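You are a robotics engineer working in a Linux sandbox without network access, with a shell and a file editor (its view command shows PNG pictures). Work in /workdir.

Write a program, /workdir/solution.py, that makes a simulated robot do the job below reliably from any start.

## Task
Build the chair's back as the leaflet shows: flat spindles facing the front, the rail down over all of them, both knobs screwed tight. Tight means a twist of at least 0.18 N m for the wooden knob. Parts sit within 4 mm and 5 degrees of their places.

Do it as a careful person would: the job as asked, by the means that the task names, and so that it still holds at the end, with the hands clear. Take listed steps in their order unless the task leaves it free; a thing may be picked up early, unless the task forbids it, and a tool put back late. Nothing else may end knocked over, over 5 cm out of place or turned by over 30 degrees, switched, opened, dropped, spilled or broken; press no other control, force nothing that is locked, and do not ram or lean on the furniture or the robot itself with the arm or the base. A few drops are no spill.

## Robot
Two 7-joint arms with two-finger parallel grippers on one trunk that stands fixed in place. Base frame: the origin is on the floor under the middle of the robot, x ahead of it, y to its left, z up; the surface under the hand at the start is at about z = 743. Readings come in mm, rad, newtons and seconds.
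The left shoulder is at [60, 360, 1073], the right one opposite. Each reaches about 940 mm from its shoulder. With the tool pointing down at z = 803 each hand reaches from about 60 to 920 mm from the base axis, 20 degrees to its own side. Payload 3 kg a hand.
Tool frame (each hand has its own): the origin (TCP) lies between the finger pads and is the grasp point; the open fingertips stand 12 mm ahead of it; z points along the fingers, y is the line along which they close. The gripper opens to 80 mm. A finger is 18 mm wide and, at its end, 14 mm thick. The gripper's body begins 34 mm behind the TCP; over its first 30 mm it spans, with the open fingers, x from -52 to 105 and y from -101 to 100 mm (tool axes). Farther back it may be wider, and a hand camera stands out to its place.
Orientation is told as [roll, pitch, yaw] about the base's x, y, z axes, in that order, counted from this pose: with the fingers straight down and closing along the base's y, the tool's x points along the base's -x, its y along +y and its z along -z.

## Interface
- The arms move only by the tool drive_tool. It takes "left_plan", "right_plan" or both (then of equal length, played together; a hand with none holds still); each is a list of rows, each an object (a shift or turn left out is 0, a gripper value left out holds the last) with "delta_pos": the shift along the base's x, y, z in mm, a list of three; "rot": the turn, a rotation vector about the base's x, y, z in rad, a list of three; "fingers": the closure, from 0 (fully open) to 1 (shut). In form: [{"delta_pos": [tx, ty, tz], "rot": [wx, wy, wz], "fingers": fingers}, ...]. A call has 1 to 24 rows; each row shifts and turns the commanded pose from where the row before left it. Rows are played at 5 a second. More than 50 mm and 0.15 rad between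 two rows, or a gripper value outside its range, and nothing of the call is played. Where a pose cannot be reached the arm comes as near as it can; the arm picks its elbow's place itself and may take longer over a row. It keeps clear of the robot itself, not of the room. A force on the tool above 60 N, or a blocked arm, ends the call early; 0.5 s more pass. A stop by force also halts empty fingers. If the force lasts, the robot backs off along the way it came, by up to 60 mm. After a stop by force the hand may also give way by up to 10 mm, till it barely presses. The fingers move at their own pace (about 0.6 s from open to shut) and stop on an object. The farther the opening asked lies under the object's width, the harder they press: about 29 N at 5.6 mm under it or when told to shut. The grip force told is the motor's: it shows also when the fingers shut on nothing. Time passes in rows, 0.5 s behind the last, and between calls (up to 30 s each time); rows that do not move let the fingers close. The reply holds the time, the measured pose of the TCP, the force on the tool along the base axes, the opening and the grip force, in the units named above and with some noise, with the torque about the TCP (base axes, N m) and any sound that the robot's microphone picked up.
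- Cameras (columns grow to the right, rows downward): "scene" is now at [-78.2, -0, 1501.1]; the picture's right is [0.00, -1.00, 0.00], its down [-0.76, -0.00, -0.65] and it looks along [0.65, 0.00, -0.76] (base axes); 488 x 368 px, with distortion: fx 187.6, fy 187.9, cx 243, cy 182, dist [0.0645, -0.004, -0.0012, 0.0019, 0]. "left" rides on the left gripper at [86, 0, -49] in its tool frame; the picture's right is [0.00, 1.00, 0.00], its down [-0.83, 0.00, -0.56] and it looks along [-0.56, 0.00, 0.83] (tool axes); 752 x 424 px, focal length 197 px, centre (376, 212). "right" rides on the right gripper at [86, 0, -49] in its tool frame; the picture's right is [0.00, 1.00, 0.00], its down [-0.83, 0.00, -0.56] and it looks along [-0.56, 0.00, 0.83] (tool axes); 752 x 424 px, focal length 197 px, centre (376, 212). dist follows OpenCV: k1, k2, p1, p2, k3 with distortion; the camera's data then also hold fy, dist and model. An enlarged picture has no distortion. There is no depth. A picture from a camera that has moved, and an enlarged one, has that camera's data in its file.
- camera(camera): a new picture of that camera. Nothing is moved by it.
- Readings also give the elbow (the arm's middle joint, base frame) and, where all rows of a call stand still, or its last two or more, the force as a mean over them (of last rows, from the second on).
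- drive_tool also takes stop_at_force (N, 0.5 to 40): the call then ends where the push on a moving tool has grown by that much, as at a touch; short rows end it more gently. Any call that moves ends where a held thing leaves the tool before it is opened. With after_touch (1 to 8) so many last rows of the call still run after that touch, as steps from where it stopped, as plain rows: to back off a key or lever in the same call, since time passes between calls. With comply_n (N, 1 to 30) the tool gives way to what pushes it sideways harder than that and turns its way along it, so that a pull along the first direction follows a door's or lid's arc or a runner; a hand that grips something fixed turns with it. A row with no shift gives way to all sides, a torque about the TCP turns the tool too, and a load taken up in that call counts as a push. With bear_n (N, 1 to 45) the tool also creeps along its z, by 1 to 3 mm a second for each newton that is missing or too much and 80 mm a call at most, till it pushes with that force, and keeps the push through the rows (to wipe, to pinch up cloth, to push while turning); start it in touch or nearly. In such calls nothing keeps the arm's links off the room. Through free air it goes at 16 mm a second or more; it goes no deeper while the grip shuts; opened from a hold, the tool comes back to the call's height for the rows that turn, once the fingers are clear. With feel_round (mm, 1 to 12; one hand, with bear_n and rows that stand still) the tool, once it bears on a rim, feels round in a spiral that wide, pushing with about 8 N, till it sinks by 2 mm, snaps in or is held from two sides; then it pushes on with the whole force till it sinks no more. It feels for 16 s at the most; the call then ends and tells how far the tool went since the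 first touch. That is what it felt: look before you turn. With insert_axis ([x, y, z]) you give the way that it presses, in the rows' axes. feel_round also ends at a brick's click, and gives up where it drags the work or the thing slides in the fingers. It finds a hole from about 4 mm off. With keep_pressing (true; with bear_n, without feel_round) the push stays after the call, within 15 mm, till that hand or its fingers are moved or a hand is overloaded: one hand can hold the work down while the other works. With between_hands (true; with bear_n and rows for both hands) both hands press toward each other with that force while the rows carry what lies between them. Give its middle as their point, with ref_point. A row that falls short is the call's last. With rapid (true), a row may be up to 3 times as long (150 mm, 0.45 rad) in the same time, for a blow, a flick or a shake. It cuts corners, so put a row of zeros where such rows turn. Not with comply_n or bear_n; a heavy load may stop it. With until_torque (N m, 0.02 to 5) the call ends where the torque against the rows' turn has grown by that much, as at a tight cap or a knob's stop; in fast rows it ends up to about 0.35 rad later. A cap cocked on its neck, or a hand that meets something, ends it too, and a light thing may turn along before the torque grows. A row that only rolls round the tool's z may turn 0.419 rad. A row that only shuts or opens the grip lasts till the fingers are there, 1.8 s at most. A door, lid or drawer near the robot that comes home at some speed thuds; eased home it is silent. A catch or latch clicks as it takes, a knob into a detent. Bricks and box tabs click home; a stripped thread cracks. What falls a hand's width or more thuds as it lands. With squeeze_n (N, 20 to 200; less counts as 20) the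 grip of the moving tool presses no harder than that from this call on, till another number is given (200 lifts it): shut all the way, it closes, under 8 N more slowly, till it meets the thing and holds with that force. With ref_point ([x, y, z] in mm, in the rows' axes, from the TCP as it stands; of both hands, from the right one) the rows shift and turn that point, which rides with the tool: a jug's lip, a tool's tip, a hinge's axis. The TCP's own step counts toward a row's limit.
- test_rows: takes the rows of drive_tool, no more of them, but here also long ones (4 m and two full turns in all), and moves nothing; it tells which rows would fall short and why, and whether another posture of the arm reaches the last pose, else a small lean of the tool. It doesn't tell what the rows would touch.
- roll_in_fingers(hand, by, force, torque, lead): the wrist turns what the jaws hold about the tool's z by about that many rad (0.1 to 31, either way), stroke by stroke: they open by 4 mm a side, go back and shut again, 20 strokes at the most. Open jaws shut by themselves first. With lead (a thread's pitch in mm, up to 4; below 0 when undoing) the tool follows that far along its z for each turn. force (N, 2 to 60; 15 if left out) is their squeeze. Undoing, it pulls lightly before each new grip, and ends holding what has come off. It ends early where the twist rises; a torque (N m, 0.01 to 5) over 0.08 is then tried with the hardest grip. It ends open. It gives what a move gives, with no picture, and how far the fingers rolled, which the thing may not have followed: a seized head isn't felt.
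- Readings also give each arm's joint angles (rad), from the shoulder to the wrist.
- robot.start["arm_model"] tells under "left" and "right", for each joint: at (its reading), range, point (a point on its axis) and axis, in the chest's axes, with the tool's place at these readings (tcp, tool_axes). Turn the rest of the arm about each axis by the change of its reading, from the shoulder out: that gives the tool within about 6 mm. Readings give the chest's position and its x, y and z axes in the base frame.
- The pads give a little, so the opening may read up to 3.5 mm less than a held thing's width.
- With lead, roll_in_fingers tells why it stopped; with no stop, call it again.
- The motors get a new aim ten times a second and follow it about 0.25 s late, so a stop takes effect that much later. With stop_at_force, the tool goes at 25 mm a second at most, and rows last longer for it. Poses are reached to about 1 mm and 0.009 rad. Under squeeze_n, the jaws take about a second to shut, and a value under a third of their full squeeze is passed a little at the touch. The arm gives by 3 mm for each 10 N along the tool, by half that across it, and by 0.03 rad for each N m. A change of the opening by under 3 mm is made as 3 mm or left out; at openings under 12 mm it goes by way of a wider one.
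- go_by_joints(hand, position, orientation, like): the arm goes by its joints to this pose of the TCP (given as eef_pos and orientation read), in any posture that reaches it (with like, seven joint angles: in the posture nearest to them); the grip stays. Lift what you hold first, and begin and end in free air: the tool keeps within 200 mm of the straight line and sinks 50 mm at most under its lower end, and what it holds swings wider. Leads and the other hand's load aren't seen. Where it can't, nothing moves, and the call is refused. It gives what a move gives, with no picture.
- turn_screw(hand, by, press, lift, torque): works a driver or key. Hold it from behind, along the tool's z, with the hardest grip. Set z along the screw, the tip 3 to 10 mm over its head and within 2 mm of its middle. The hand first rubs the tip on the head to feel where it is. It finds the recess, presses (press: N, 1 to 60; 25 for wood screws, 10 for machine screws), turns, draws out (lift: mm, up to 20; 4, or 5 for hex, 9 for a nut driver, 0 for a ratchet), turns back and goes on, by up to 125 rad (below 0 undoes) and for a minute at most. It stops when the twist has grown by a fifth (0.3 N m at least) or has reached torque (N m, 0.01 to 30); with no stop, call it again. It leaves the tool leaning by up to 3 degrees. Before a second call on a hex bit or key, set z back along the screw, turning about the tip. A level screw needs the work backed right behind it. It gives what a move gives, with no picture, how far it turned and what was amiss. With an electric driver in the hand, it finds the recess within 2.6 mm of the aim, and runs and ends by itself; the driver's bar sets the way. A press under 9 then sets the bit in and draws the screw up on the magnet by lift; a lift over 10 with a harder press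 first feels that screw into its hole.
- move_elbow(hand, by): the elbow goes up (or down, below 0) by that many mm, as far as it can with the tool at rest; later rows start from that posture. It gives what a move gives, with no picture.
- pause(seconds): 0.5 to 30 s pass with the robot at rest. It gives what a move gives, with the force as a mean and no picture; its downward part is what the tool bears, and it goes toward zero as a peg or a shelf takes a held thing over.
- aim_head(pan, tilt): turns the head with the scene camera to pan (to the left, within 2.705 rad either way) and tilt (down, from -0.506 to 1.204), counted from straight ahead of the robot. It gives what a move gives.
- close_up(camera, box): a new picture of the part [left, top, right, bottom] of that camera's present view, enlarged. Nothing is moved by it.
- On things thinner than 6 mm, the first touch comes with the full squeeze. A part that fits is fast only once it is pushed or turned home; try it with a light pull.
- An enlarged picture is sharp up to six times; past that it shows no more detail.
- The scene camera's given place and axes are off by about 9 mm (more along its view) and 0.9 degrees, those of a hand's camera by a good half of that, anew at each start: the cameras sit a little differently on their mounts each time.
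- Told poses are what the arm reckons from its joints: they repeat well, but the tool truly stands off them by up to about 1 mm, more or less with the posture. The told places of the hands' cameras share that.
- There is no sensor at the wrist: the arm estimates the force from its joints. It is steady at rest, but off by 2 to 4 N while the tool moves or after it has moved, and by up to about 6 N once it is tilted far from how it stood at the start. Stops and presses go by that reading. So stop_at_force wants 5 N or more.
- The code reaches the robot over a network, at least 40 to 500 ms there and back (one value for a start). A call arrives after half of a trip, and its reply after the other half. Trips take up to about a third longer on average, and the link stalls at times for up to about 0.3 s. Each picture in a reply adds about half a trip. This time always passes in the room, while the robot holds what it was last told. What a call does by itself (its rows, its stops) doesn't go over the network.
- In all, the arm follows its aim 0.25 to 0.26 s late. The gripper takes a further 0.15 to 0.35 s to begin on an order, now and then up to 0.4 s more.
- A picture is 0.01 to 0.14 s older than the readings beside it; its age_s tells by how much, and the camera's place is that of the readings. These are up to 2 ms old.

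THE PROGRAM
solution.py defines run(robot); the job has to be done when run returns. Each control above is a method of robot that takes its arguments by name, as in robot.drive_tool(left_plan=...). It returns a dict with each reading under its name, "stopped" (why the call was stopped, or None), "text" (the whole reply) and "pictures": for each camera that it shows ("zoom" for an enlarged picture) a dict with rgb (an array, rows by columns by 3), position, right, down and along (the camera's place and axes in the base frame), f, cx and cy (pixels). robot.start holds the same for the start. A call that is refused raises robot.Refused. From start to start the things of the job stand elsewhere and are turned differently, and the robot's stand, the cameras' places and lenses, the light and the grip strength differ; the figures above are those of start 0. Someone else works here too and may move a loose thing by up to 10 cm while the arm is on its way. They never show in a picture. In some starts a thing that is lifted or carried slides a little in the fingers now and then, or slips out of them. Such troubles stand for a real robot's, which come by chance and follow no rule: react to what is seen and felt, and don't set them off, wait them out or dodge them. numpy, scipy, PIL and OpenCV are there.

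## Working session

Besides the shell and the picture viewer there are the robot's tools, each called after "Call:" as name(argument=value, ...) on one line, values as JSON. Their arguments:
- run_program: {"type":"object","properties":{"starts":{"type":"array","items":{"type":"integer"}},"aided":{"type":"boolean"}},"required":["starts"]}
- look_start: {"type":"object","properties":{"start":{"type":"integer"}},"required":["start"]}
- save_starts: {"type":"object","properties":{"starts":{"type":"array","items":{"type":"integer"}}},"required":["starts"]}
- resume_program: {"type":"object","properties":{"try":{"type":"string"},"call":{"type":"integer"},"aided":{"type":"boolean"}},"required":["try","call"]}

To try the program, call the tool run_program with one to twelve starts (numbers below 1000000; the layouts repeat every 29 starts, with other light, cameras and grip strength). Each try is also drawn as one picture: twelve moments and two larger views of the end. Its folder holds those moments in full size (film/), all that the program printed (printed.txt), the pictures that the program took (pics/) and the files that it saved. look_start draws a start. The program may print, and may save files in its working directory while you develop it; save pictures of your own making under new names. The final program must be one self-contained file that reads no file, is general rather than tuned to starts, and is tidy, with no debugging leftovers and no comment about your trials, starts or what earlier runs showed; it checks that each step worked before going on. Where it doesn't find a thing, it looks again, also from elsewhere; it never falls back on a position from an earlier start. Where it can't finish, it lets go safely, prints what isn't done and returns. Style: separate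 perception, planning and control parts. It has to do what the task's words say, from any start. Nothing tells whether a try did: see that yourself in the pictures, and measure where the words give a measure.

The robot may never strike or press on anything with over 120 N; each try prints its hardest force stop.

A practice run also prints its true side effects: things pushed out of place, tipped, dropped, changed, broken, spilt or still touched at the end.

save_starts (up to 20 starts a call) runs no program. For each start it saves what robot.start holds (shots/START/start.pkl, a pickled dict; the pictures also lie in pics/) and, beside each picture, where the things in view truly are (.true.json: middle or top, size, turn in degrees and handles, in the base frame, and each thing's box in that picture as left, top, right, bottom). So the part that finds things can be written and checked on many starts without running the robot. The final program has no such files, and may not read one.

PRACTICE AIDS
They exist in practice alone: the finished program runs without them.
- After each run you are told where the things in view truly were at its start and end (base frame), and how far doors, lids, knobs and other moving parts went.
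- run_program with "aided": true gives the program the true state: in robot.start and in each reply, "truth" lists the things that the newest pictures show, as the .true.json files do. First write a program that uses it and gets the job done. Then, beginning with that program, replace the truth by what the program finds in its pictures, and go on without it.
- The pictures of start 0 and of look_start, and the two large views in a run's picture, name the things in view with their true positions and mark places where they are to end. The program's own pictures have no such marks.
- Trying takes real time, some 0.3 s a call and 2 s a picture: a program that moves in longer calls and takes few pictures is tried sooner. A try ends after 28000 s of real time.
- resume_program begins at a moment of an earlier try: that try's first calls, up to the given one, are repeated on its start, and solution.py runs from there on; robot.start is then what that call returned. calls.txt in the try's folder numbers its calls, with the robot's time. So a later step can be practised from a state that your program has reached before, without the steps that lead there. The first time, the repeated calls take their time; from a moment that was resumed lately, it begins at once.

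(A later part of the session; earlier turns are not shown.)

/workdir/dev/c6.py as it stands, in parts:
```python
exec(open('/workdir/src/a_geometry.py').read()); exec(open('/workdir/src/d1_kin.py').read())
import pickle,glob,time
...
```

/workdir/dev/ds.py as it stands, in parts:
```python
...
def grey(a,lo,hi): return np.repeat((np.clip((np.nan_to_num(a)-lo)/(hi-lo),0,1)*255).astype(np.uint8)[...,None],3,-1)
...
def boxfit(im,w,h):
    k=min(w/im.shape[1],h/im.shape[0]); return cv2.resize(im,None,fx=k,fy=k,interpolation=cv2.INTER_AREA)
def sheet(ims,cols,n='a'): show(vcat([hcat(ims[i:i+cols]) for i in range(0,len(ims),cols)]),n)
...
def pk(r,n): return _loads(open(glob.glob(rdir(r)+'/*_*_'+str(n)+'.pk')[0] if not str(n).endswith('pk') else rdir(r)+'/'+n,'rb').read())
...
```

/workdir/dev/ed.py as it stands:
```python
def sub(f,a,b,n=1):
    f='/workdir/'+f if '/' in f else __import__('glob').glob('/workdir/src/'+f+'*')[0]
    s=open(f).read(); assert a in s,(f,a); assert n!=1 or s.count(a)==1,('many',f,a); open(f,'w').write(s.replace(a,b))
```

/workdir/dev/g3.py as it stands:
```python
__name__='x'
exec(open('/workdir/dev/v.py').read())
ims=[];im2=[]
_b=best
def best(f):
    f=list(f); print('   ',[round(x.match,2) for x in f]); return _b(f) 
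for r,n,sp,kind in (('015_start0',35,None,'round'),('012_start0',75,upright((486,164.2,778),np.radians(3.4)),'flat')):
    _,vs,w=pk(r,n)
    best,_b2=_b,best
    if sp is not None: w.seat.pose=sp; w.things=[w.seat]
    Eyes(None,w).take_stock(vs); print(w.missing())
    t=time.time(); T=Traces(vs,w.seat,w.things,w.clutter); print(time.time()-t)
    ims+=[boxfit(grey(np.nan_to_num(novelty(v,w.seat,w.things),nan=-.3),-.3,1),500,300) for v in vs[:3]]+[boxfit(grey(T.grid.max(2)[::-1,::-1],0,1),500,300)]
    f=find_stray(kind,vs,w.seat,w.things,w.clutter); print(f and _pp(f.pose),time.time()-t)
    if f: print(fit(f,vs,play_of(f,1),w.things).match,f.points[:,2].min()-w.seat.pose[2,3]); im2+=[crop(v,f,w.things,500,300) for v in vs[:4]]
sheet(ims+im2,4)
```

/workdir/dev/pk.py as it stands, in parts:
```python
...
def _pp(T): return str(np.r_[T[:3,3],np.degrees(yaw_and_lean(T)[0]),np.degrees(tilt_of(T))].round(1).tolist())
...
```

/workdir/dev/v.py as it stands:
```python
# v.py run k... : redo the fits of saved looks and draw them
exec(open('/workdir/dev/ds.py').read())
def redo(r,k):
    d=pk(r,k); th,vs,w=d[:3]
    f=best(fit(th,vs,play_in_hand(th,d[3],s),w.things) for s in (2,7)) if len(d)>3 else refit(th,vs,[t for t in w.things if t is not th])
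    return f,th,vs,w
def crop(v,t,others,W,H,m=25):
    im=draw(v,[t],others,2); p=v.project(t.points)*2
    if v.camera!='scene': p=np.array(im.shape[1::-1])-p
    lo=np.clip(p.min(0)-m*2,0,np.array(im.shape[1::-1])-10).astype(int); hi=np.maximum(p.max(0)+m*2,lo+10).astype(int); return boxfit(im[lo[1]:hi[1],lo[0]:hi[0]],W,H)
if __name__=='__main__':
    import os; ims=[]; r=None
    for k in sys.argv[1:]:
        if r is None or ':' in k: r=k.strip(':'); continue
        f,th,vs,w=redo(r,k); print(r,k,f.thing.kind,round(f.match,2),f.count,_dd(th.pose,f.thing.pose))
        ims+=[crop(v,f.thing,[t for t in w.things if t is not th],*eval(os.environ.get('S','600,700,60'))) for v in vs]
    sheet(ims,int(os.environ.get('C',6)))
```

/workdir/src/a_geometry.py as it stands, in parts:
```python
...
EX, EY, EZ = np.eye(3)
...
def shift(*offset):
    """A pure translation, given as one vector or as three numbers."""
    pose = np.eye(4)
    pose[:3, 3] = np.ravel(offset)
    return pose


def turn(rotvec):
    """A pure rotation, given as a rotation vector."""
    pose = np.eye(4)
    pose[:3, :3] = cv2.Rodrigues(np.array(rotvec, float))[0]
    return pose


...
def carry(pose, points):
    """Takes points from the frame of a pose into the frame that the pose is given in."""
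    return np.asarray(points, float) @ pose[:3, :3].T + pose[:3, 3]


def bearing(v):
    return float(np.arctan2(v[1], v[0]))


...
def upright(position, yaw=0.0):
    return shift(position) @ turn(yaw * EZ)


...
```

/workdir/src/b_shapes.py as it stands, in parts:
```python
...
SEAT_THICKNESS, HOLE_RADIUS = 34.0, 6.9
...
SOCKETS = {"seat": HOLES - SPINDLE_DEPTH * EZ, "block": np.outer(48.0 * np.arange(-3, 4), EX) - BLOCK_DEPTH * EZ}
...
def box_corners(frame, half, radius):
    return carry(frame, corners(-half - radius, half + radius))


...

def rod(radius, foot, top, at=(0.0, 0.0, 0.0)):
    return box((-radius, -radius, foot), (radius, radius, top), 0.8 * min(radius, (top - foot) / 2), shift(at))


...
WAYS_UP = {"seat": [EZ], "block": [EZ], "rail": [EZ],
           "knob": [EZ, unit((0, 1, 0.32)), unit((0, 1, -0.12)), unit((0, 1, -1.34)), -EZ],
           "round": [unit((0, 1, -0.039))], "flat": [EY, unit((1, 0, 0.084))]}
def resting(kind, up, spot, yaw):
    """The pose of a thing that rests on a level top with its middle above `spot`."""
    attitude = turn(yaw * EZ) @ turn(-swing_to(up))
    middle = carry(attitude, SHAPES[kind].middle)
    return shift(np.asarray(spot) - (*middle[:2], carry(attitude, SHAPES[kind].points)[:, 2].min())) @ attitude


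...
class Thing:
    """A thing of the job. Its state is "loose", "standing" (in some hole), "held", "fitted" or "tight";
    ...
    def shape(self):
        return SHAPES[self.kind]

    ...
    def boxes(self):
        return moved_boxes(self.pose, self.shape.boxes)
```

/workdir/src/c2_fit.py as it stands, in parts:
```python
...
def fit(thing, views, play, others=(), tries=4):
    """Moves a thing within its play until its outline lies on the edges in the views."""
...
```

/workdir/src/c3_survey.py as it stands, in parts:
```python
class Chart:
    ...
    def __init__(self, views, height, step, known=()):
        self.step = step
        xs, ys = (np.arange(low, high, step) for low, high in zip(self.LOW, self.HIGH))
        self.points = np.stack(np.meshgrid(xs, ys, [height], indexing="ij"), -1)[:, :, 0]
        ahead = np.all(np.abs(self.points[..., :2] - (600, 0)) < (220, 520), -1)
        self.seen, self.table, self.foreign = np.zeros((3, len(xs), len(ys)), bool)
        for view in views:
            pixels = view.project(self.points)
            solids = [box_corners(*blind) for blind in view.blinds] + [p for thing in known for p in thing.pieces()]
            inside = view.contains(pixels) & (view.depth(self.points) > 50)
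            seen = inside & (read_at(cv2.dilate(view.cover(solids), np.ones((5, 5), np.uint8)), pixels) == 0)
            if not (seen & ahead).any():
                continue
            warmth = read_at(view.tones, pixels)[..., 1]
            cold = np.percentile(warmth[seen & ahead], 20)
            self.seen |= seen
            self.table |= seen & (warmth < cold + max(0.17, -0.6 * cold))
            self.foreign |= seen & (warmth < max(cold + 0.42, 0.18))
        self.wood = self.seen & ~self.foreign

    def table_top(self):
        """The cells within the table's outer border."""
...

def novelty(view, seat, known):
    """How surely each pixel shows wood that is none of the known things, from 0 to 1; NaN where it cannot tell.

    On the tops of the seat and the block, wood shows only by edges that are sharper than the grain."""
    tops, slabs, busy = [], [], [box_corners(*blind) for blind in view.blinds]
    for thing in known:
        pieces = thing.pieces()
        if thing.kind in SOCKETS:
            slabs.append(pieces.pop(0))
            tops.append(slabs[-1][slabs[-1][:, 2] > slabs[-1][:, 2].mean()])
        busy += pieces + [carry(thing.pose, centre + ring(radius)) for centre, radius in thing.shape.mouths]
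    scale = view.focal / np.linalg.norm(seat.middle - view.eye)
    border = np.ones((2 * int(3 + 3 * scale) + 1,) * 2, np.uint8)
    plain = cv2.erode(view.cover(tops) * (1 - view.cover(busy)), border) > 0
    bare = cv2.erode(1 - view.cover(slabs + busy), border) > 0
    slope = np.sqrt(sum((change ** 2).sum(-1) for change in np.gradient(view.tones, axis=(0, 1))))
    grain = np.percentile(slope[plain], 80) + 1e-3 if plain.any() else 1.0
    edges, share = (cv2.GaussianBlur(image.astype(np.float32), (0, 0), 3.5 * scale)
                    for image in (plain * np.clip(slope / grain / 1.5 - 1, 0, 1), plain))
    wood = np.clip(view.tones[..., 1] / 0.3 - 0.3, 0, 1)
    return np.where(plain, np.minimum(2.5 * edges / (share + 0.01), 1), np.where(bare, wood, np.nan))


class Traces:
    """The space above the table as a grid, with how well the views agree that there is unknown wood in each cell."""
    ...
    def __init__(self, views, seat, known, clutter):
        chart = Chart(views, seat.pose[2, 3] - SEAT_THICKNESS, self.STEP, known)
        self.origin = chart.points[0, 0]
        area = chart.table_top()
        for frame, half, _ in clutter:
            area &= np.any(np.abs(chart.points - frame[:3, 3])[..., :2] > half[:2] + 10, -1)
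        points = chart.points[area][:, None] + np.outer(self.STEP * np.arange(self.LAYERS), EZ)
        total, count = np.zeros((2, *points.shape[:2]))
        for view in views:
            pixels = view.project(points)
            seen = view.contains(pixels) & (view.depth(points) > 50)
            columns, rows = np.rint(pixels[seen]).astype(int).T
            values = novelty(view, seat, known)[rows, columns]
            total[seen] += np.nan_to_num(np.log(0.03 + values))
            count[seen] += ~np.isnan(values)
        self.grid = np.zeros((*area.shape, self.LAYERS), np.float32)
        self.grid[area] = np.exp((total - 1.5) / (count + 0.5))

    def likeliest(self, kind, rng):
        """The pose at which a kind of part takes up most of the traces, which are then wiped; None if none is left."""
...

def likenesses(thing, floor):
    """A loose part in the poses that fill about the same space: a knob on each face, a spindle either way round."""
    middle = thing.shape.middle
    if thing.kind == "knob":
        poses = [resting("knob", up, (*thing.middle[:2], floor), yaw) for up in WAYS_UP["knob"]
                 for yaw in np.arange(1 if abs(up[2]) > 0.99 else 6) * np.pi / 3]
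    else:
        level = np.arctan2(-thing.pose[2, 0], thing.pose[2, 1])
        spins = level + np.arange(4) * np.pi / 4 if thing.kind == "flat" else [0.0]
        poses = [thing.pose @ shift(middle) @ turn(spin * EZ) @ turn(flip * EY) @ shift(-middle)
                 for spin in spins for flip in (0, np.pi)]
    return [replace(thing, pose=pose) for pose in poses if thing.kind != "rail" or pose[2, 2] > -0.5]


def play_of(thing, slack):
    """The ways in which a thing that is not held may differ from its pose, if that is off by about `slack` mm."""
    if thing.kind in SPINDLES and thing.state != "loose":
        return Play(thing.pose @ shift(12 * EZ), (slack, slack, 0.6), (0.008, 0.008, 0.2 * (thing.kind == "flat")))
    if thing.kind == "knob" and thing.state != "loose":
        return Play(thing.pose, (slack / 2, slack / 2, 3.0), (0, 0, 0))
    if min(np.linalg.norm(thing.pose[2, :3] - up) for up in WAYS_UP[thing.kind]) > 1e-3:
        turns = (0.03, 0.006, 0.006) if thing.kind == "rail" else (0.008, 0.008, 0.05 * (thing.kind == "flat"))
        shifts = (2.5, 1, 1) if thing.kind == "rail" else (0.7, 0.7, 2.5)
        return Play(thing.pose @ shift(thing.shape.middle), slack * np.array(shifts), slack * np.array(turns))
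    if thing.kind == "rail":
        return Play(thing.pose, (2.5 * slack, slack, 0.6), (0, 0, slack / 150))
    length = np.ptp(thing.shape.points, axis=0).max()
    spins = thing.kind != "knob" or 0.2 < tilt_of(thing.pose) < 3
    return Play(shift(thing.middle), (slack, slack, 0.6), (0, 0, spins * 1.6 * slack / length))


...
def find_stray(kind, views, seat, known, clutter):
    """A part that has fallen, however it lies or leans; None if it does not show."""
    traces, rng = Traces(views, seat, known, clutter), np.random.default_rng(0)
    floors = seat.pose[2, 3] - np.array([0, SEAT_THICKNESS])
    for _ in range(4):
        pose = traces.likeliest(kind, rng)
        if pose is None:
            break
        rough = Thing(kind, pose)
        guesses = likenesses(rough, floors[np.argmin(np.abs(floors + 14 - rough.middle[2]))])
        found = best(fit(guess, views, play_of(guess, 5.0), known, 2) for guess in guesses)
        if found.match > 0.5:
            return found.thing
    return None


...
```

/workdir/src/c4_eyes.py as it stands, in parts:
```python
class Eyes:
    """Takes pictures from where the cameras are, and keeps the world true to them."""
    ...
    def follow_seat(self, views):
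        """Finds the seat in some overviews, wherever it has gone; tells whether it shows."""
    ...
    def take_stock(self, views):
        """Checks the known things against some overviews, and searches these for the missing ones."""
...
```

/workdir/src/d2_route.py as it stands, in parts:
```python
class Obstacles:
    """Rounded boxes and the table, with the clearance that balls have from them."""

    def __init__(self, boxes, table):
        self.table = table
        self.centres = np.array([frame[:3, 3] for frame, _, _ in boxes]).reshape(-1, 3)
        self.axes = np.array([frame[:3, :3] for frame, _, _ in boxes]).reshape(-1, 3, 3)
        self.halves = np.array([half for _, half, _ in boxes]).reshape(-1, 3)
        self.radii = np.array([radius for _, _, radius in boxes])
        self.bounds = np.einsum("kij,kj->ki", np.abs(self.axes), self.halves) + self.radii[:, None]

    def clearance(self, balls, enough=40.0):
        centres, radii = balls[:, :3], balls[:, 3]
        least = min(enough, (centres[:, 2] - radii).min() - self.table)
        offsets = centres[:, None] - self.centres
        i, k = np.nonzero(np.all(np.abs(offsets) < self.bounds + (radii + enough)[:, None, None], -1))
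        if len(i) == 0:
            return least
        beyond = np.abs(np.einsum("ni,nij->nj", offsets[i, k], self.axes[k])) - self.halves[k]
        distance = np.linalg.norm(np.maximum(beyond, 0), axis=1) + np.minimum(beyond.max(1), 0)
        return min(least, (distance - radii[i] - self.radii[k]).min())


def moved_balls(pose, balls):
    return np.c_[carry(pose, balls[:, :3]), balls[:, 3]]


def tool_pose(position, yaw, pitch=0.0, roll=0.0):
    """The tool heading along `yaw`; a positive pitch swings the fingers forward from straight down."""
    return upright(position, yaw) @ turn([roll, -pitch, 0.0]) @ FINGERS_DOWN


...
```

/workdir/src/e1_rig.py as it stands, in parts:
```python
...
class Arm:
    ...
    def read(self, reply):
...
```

View /workdir/view/a.png

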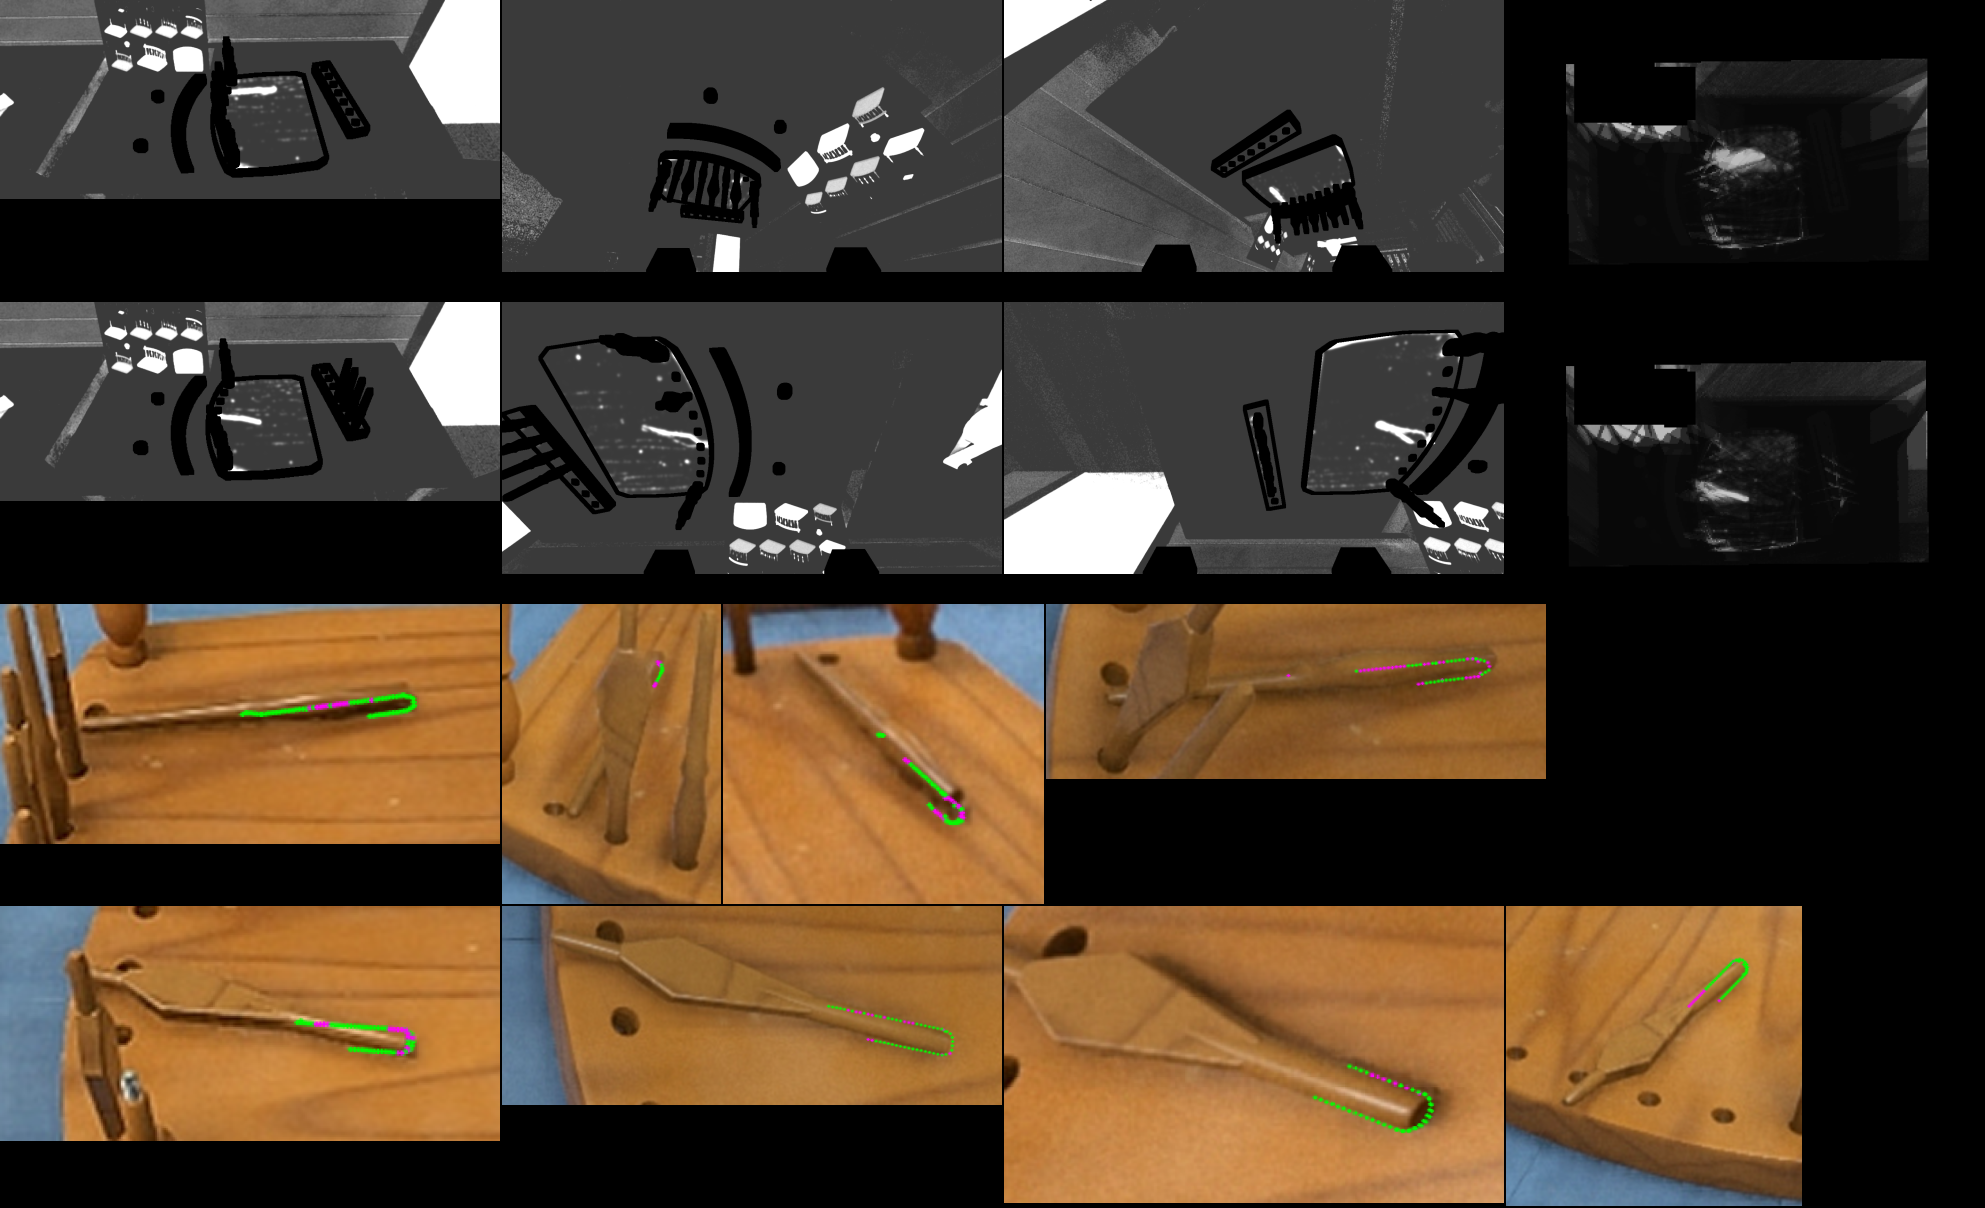

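```bash
cd /workdir && python3 - <<'E'
exec(open('dev/ed.py').read())
sub('c3','def novelty(view, seat, known):','def novelty(view, seat, known, clutter):')
sub('c3','[box_corners(*blind) for blind in view.blinds]\n    for thing','[box_corners(*blind) for blind in view.blinds + clutter]\n    for thing')
sub('c3','novelty(view, seat, known)[rows','novelty(view, seat, known, clutter)[rows')
sub('c3','''        area = chart.table_top()
        for frame, half, _ in clutter:
            area &= np.any(np.abs(chart.points - frame[:3, 3])[..., :2] > half[:2] + 10, -1)
''','''        area = chart.table_top()
''')
sub('c3','''        self.grid = np.zeros((*area.shape''','''        for frame, half, radius in (part for thing in known if thing.kind in SOCKETS for part in thing.boxes()):
            total[np.all(np.abs(carry(inverse(frame), points)) < half + radius + 2, -1)] = -np.inf
        self.grid = np.zeros((*area.shape''')
s=open('src/c3_survey.py').read(); i=s.index('def likenesses'); j=s.index('def play_of')
s=s[:i]+'''def likenesses(thing, floor):
    """A loose part in the poses that fill about the same space: a knob on each face, a spindle either way round."""
    kind, middle = thing.kind, thing.shape.middle
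    if kind == "knob":
        rests = [(up, k * np.pi / 3) for up in WAYS_UP[kind] for k in range(1 if abs(up[2]) > 0.99 else 6)]
        turns = []
    elif kind == "rail":
        rests = [(EZ, bearing(thing.pose[:3, 1]) - np.pi / 2)]
        turns = [turn(np.pi * EY * (thing.pose[2, 2] < 0))]
    else:
        rests = [(up, bearing(way * thing.pose[:3, 2]) - bearing(up)) for up in WAYS_UP[kind] for way in (1, -1)]
        spins = np.arctan2(-thing.pose[2, 0], thing.pose[2, 1]) + np.arange(4 if kind == "flat" else 1) * np.pi / 4
        turns = [turn(spin * EZ) @ turn(flip * EY) for spin in spins for flip in (0, np.pi)]
    poses = [resting(kind, up, (*thing.middle[:2], floor), yaw) for up, yaw in rests]
    return [Thing(kind, pose) for pose in poses + [thing.pose @ shift(middle) @ way @ shift(-middle) for way in turns]]


def lies_level(thing):
    return min(np.linalg.norm(thing.pose[2, :3] - up) for up in WAYS_UP[thing.kind]) < 1e-3


'''+s[j:]
open('src/c3_survey.py','w').write(s)
sub('c3','    if min(np.linalg.norm(thing.pose[2, :3] - up) for up in WAYS_UP[thing.kind]) > 1e-3:','    if not lies_level(thing):')
sub('c3','''        found = best(fit(guess, views, play_of(guess, 5.0), known, 2) for guess in guesses)
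        if found.match > 0.5:
            return found.thing
''','''        fits = [fit(guess, views, play_of(guess, 4.0), known, 3) for guess in guesses]
        fits = [found for found in fits if found.match > 0.5 and found.count > 100
                and ground.clearance(moved_balls(found.thing.pose, rough.shape.balls)) > -4]
        if fits:
            return max(fits, key=lambda found: found.match + 0.04 * lies_level(found.thing)).thing
''')
sub('c3','''    for _ in range(4):
        pose = traces''','''    ground = Obstacles([part for thing in known for part in thing.boxes()], floors[1])
    for _ in range(4):
        pose = traces''')
# Obstacles and moved_balls belong with the shapes
s=open('src/d1_kin.py').read(); i=s.index('class Obstacles'); ob=s[i:].rstrip('\n')+'\n\n\n'; open('src/d1_kin.py','w').write(s[:i])
sub('b_','def rod(',ob+'def rod(')
sub('dev/g3.py','novelty(v,w.seat,w.things)','novelty(v,w.seat,w.things,w.clutter)')
sub('dev/g3.py','sheet(ims+im2,4)','sheet([ims[3]]+im2[:3]+[ims[7]]+im2[4:7],4)')
E
python3 dev/g3.py
```

```text
['round']
1.1489551067352295Traceback (most recent call last):
  File "<stdin>", line 52, in <module>
ValueError: substring not found
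Traceback (most recent call last):
  File "/workdir/dev/g3.py", line 13, in <module>
    ims+=[boxfit(grey(np.nan_to_num(novelty(v,w.seat,w.things),nan=-.3),-.3,1),500,300) for v in vs[:3]]+[boxfit(grey(T.grid.max(2)[::-1,::-1],0,1),500,300)]
                                    ~~~~~~~^^^^^^^^^^^^^^^^^^^
TypeError: novelty() missing 1 required positional argument: 'clutter'
```

View /workdir/view/a.png

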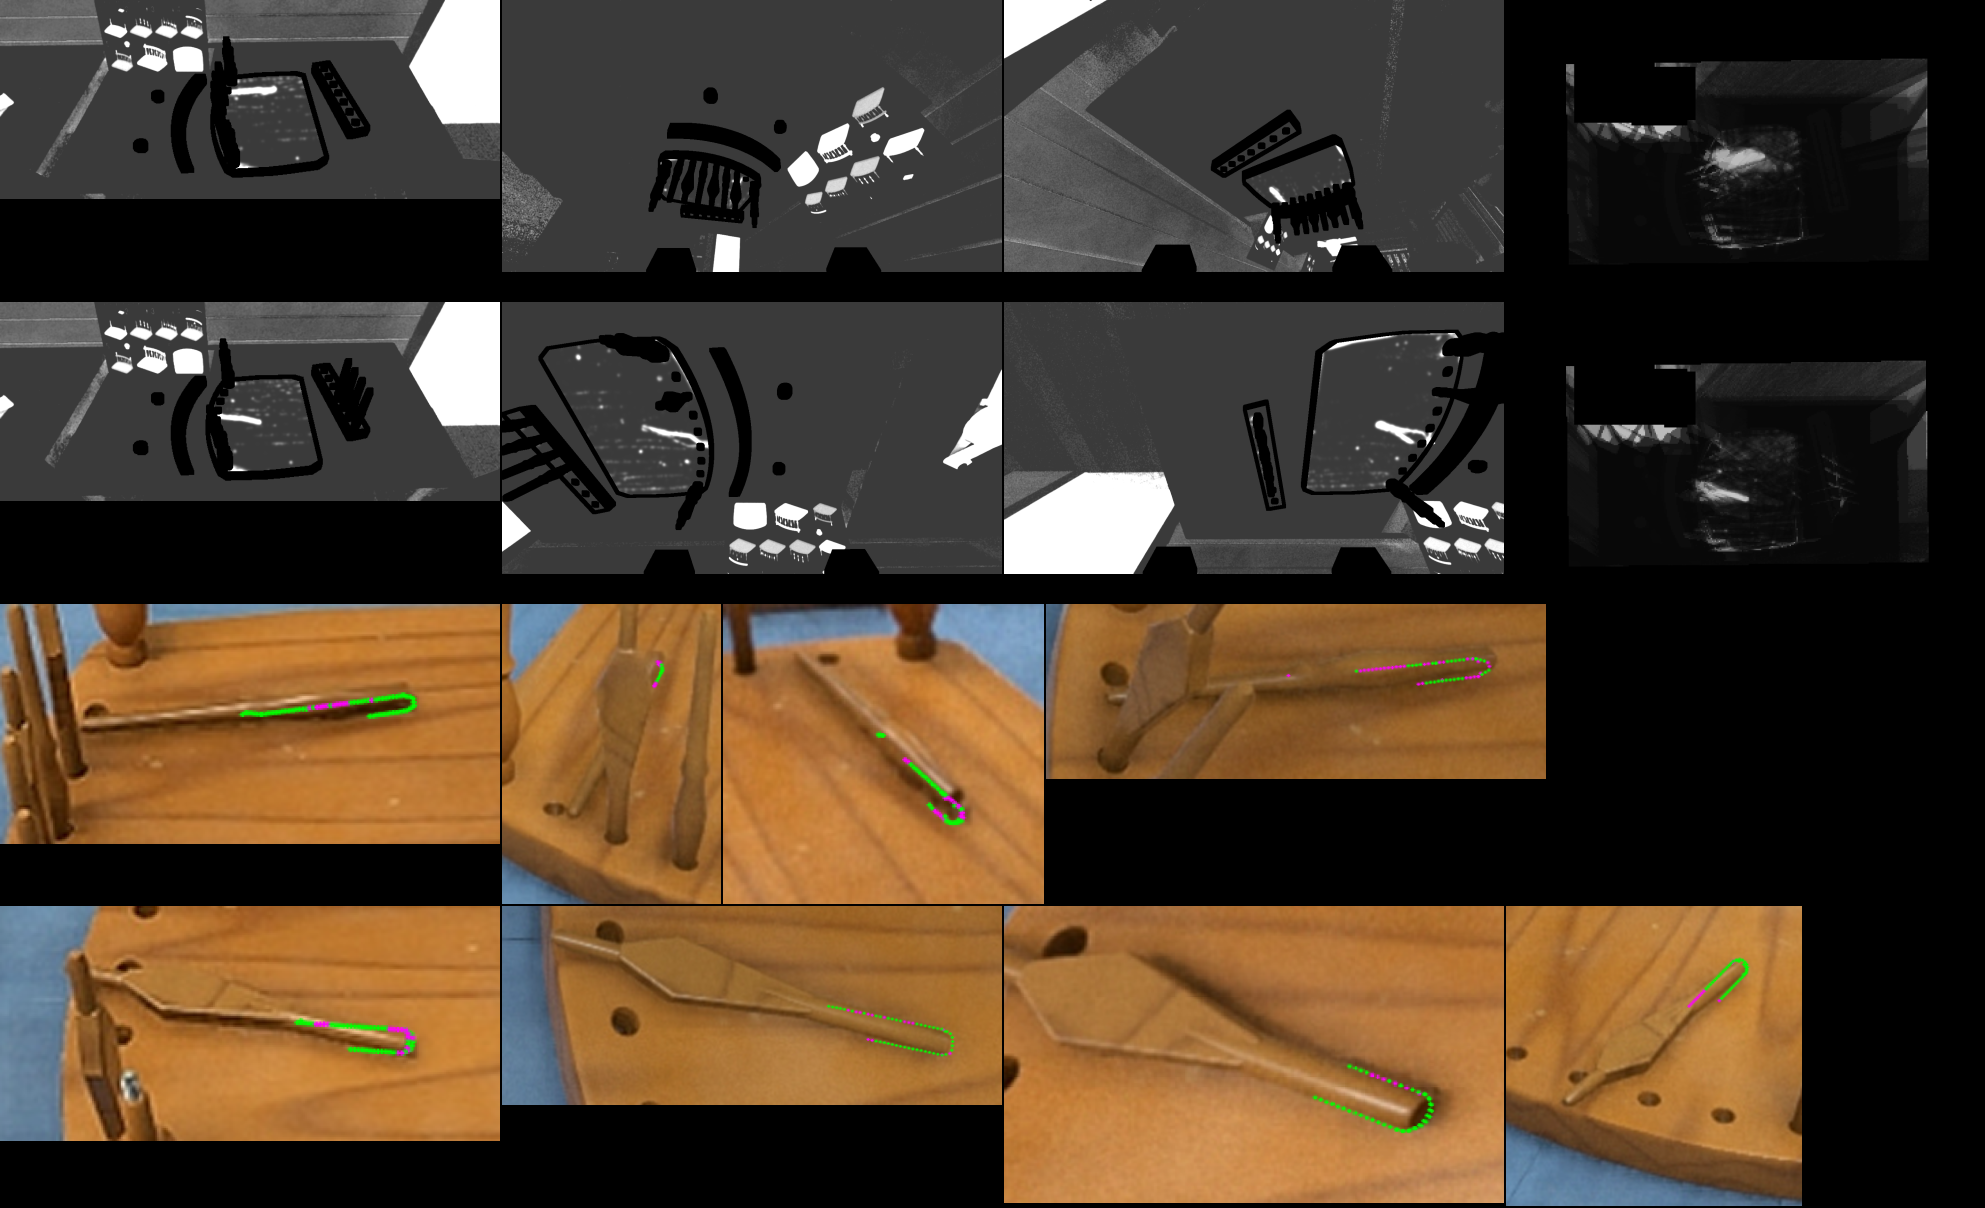

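```bash
cd /workdir && python3 - <<'E'
exec(open('dev/ed.py').read())
s=open('src/d2_route.py').read(); i=s.index('def tool_pose'); ob=s[:i]; open('src/d2_route.py','w').write(s[i:])
sub('b_','def rod(',ob+'def rod(')
sub('dev/g3.py','novelty(v,w.seat,w.things)','novelty(v,w.seat,w.things,w.clutter)')
sub('dev/g3.py','sheet(ims+im2,4)','sheet([boxfit(x,400,200) for x in [ims[3]]+im2[:3]+[ims[7]]+im2[4:7]],4)')
E
python3 dev/g3.py
```

```text
['round']
1.048161268234253
[623.9, -43.0, 791.5, -175.0, 92.2] 3.7966973781585693
0.6731515654882684 1.289816379611807
['flat', 'flat']
0.9741361141204834
None 14.702303886413574
```

```bash
cd /workdir && cat > dev/g4.py <<'E'
__name__='x'
exec(open('/workdir/dev/v.py').read())
def stray_debug(kind,vs,w,n=2,pics=None):
    T=Traces(vs,w.seat,w.things,w.clutter); rng=np.random.default_rng(0); floors = w.seat.pose[2, 3] - np.array([0, SEAT_THICKNESS])
    ground = Obstacles([part for thing in w.things for part in thing.boxes()], floors[1])
    if pics is not None: pics.append(boxfit(grey(T.grid.max(2)[::-1,::-1],0,1),400,250))
    for k in range(n):
        p=T.likeliest(kind,rng)
        if p is None: break
        r=Thing(kind,p); print('rough',r.middle.round(),_pp(p))
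        fs=[fit(g,vs,play_of(g,4.0),w.things,3) for g in likenesses(r,floors[np.argmin(np.abs(floors + 14 - r.middle[2]))])]
        for f in sorted(fs,key=lambda f:-f.match)[:5-3*k]: print('   %.2f/%d'%(f.match,f.count),lies_level(f.thing),f.thing.middle.round(),_pp(f.thing.pose),round(ground.clearance(moved_balls(f.thing.pose,r.shape.balls))))
        if pics is not None and k==0: pics+=[crop(v,best(f for f in fs if lies_level(f.thing)).thing,w.things,400,250) for v in vs[:3]]
if len(sys.argv)==1:
  ims=[]
  for r,n,sp,kind in (('015_start0',35,None,'round'),('012_start0',75,upright((486,164.2,778),np.radians(3.4)),'flat')):
    _,vs,w=pk(r,n)
    if sp is not None: w.seat.pose=sp; w.things=[w.seat]; Eyes(None,w).follow_seat(vs); print(_pp(w.seat.pose))
    Eyes(None,w).take_stock(vs); stray_debug(kind,vs,w,2,ims)
  sheet(ims,4)
E
python3 dev/g4.py
```

```text
rough [613.  41. 785.] [601.2, 134.8, 784.7, -122.6, 90.0]
   0.68/883 False [614.  51. 790.] [624.0, -42.7, 791.5, -174.2, 91.1] 3
   0.67/894 True [616.  51. 788.] [623.9, -43.0, 791.5, -175.0, 92.2] 2
   0.57/860 False [612.  51. 786.] [599.2, 144.6, 785.6, 7.9, 89.4] -1
   0.57/867 True [607.  47. 786.] [593.0, 139.7, 790.0, 8.7, 92.2] 0
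rough [592.  17. 819.] [601.7, -76.8, 819.8, 77.9, 90.4]
   0.54/963 False [595.  13. 820.] [584.3, 106.2, 819.6, 6.5, 89.6] 32
   0.53/929 True [608.  22. 787.] [613.1, -71.6, 790.3, -176.6, 92.2] 0
[485.9, 164.3, 778.0, 3.4, 0.0]
rough [487.  96. 791.] [472.9, 3.2, 783.6, -121.0, 85.5]
   0.60/934 False [499. 104. 791.] [476.4, 12.9, 784.5, 176.7, 86.0] 1
   0.56/929 False [498. 105. 791.] [477.1, 13.9, 784.0, -164.3, 85.7] 1
   0.54/932 False [496. 105. 795.] [477.2, 13.1, 784.0, -96.0, 83.5] 1
   0.54/940 False [498. 109. 793.] [478.1, 17.1, 784.0, -44.6, 84.5] 1
   0.52/932 True [496. 103. 793.] [475.6, 11.4, 785.0, -102.5, 85.2] 1
rough [ 695. -645.  753.] [789.1, -644.9, 743.5, 0.8, 84.1]
   0.53/621 False [ 696. -644.  747.] [790.3, -643.6, 747.1, 30.5, 90.2] -12
   0.50/617 False [ 699. -644.  746.] [604.8, -645.5, 745.7, -28.5, 89.8] -13
```

View /workdir/view/a.png

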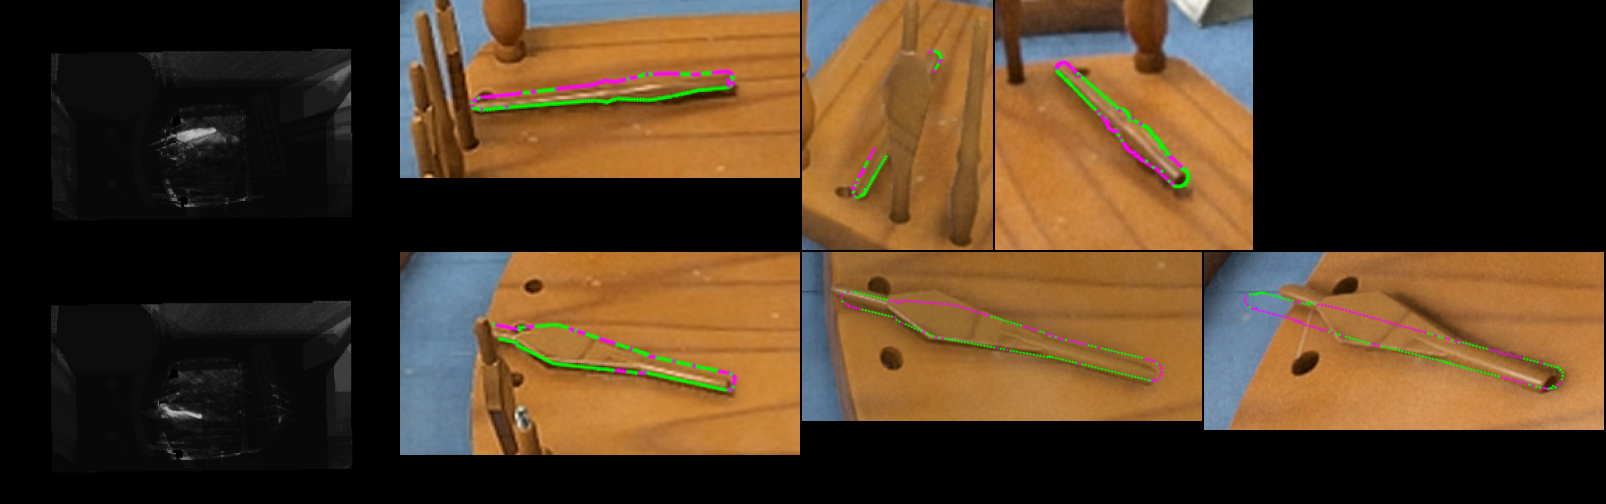

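```bash
cd /workdir && cat > dev/g5.py <<'E'
import sys; sys.argv.append('x')
exec(open('/workdir/dev/g4.py').read())
_,vs,w=pk('012_start0',75); w.seat.pose=upright((486,164.2,778),np.radians(3.4)); w.things=[w.seat]; Eyes(None,w).follow_seat(vs); Eyes(None,w).take_stock(vs)
ims=[]
for at,yaw in (((487,96),171),((498,105),166)):
    g=Thing('flat',resting('flat',EY,(*at,778),np.radians(yaw)))
    for sl,n in ((4,3),(8,3),(8,8)):
        f=fit(g,vs,play_of(g,sl),w.things,n); print(round(f.match,2),f.count,f.thing.middle,_pp(f.thing.pose))
print([round(fit(f.thing,[v],play_of(g,1),w.things,1).match,2) for v in vs])
sheet([crop(v,f.thing,w.things,380,250) for v in vs],5)
E
python3 dev/g5.py
```

```text
0.52 938 [495.89  98.04 783.11] [471.7, 7.1, 783.1, 165.1, 90.0]
0.73 929 [500.47 106.39 783.28] [473.2, 16.3, 783.3, 163.2, 90.0]
0.73 926 [500.47 106.43 783.29] [473.2, 16.3, 783.3, 163.2, 90.0]
0.73 931 [500.46 106.4  783.27] [473.2, 16.3, 783.3, 163.2, 90.0]
0.73 932 [500.48 106.42 783.27] [473.2, 16.3, 783.3, 163.2, 90.0]
0.73 932 [500.47 106.42 783.28] [473.2, 16.3, 783.3, 163.2, 90.0]
[0.78, 0.7, 0.78, 0.78, 0.73]
```

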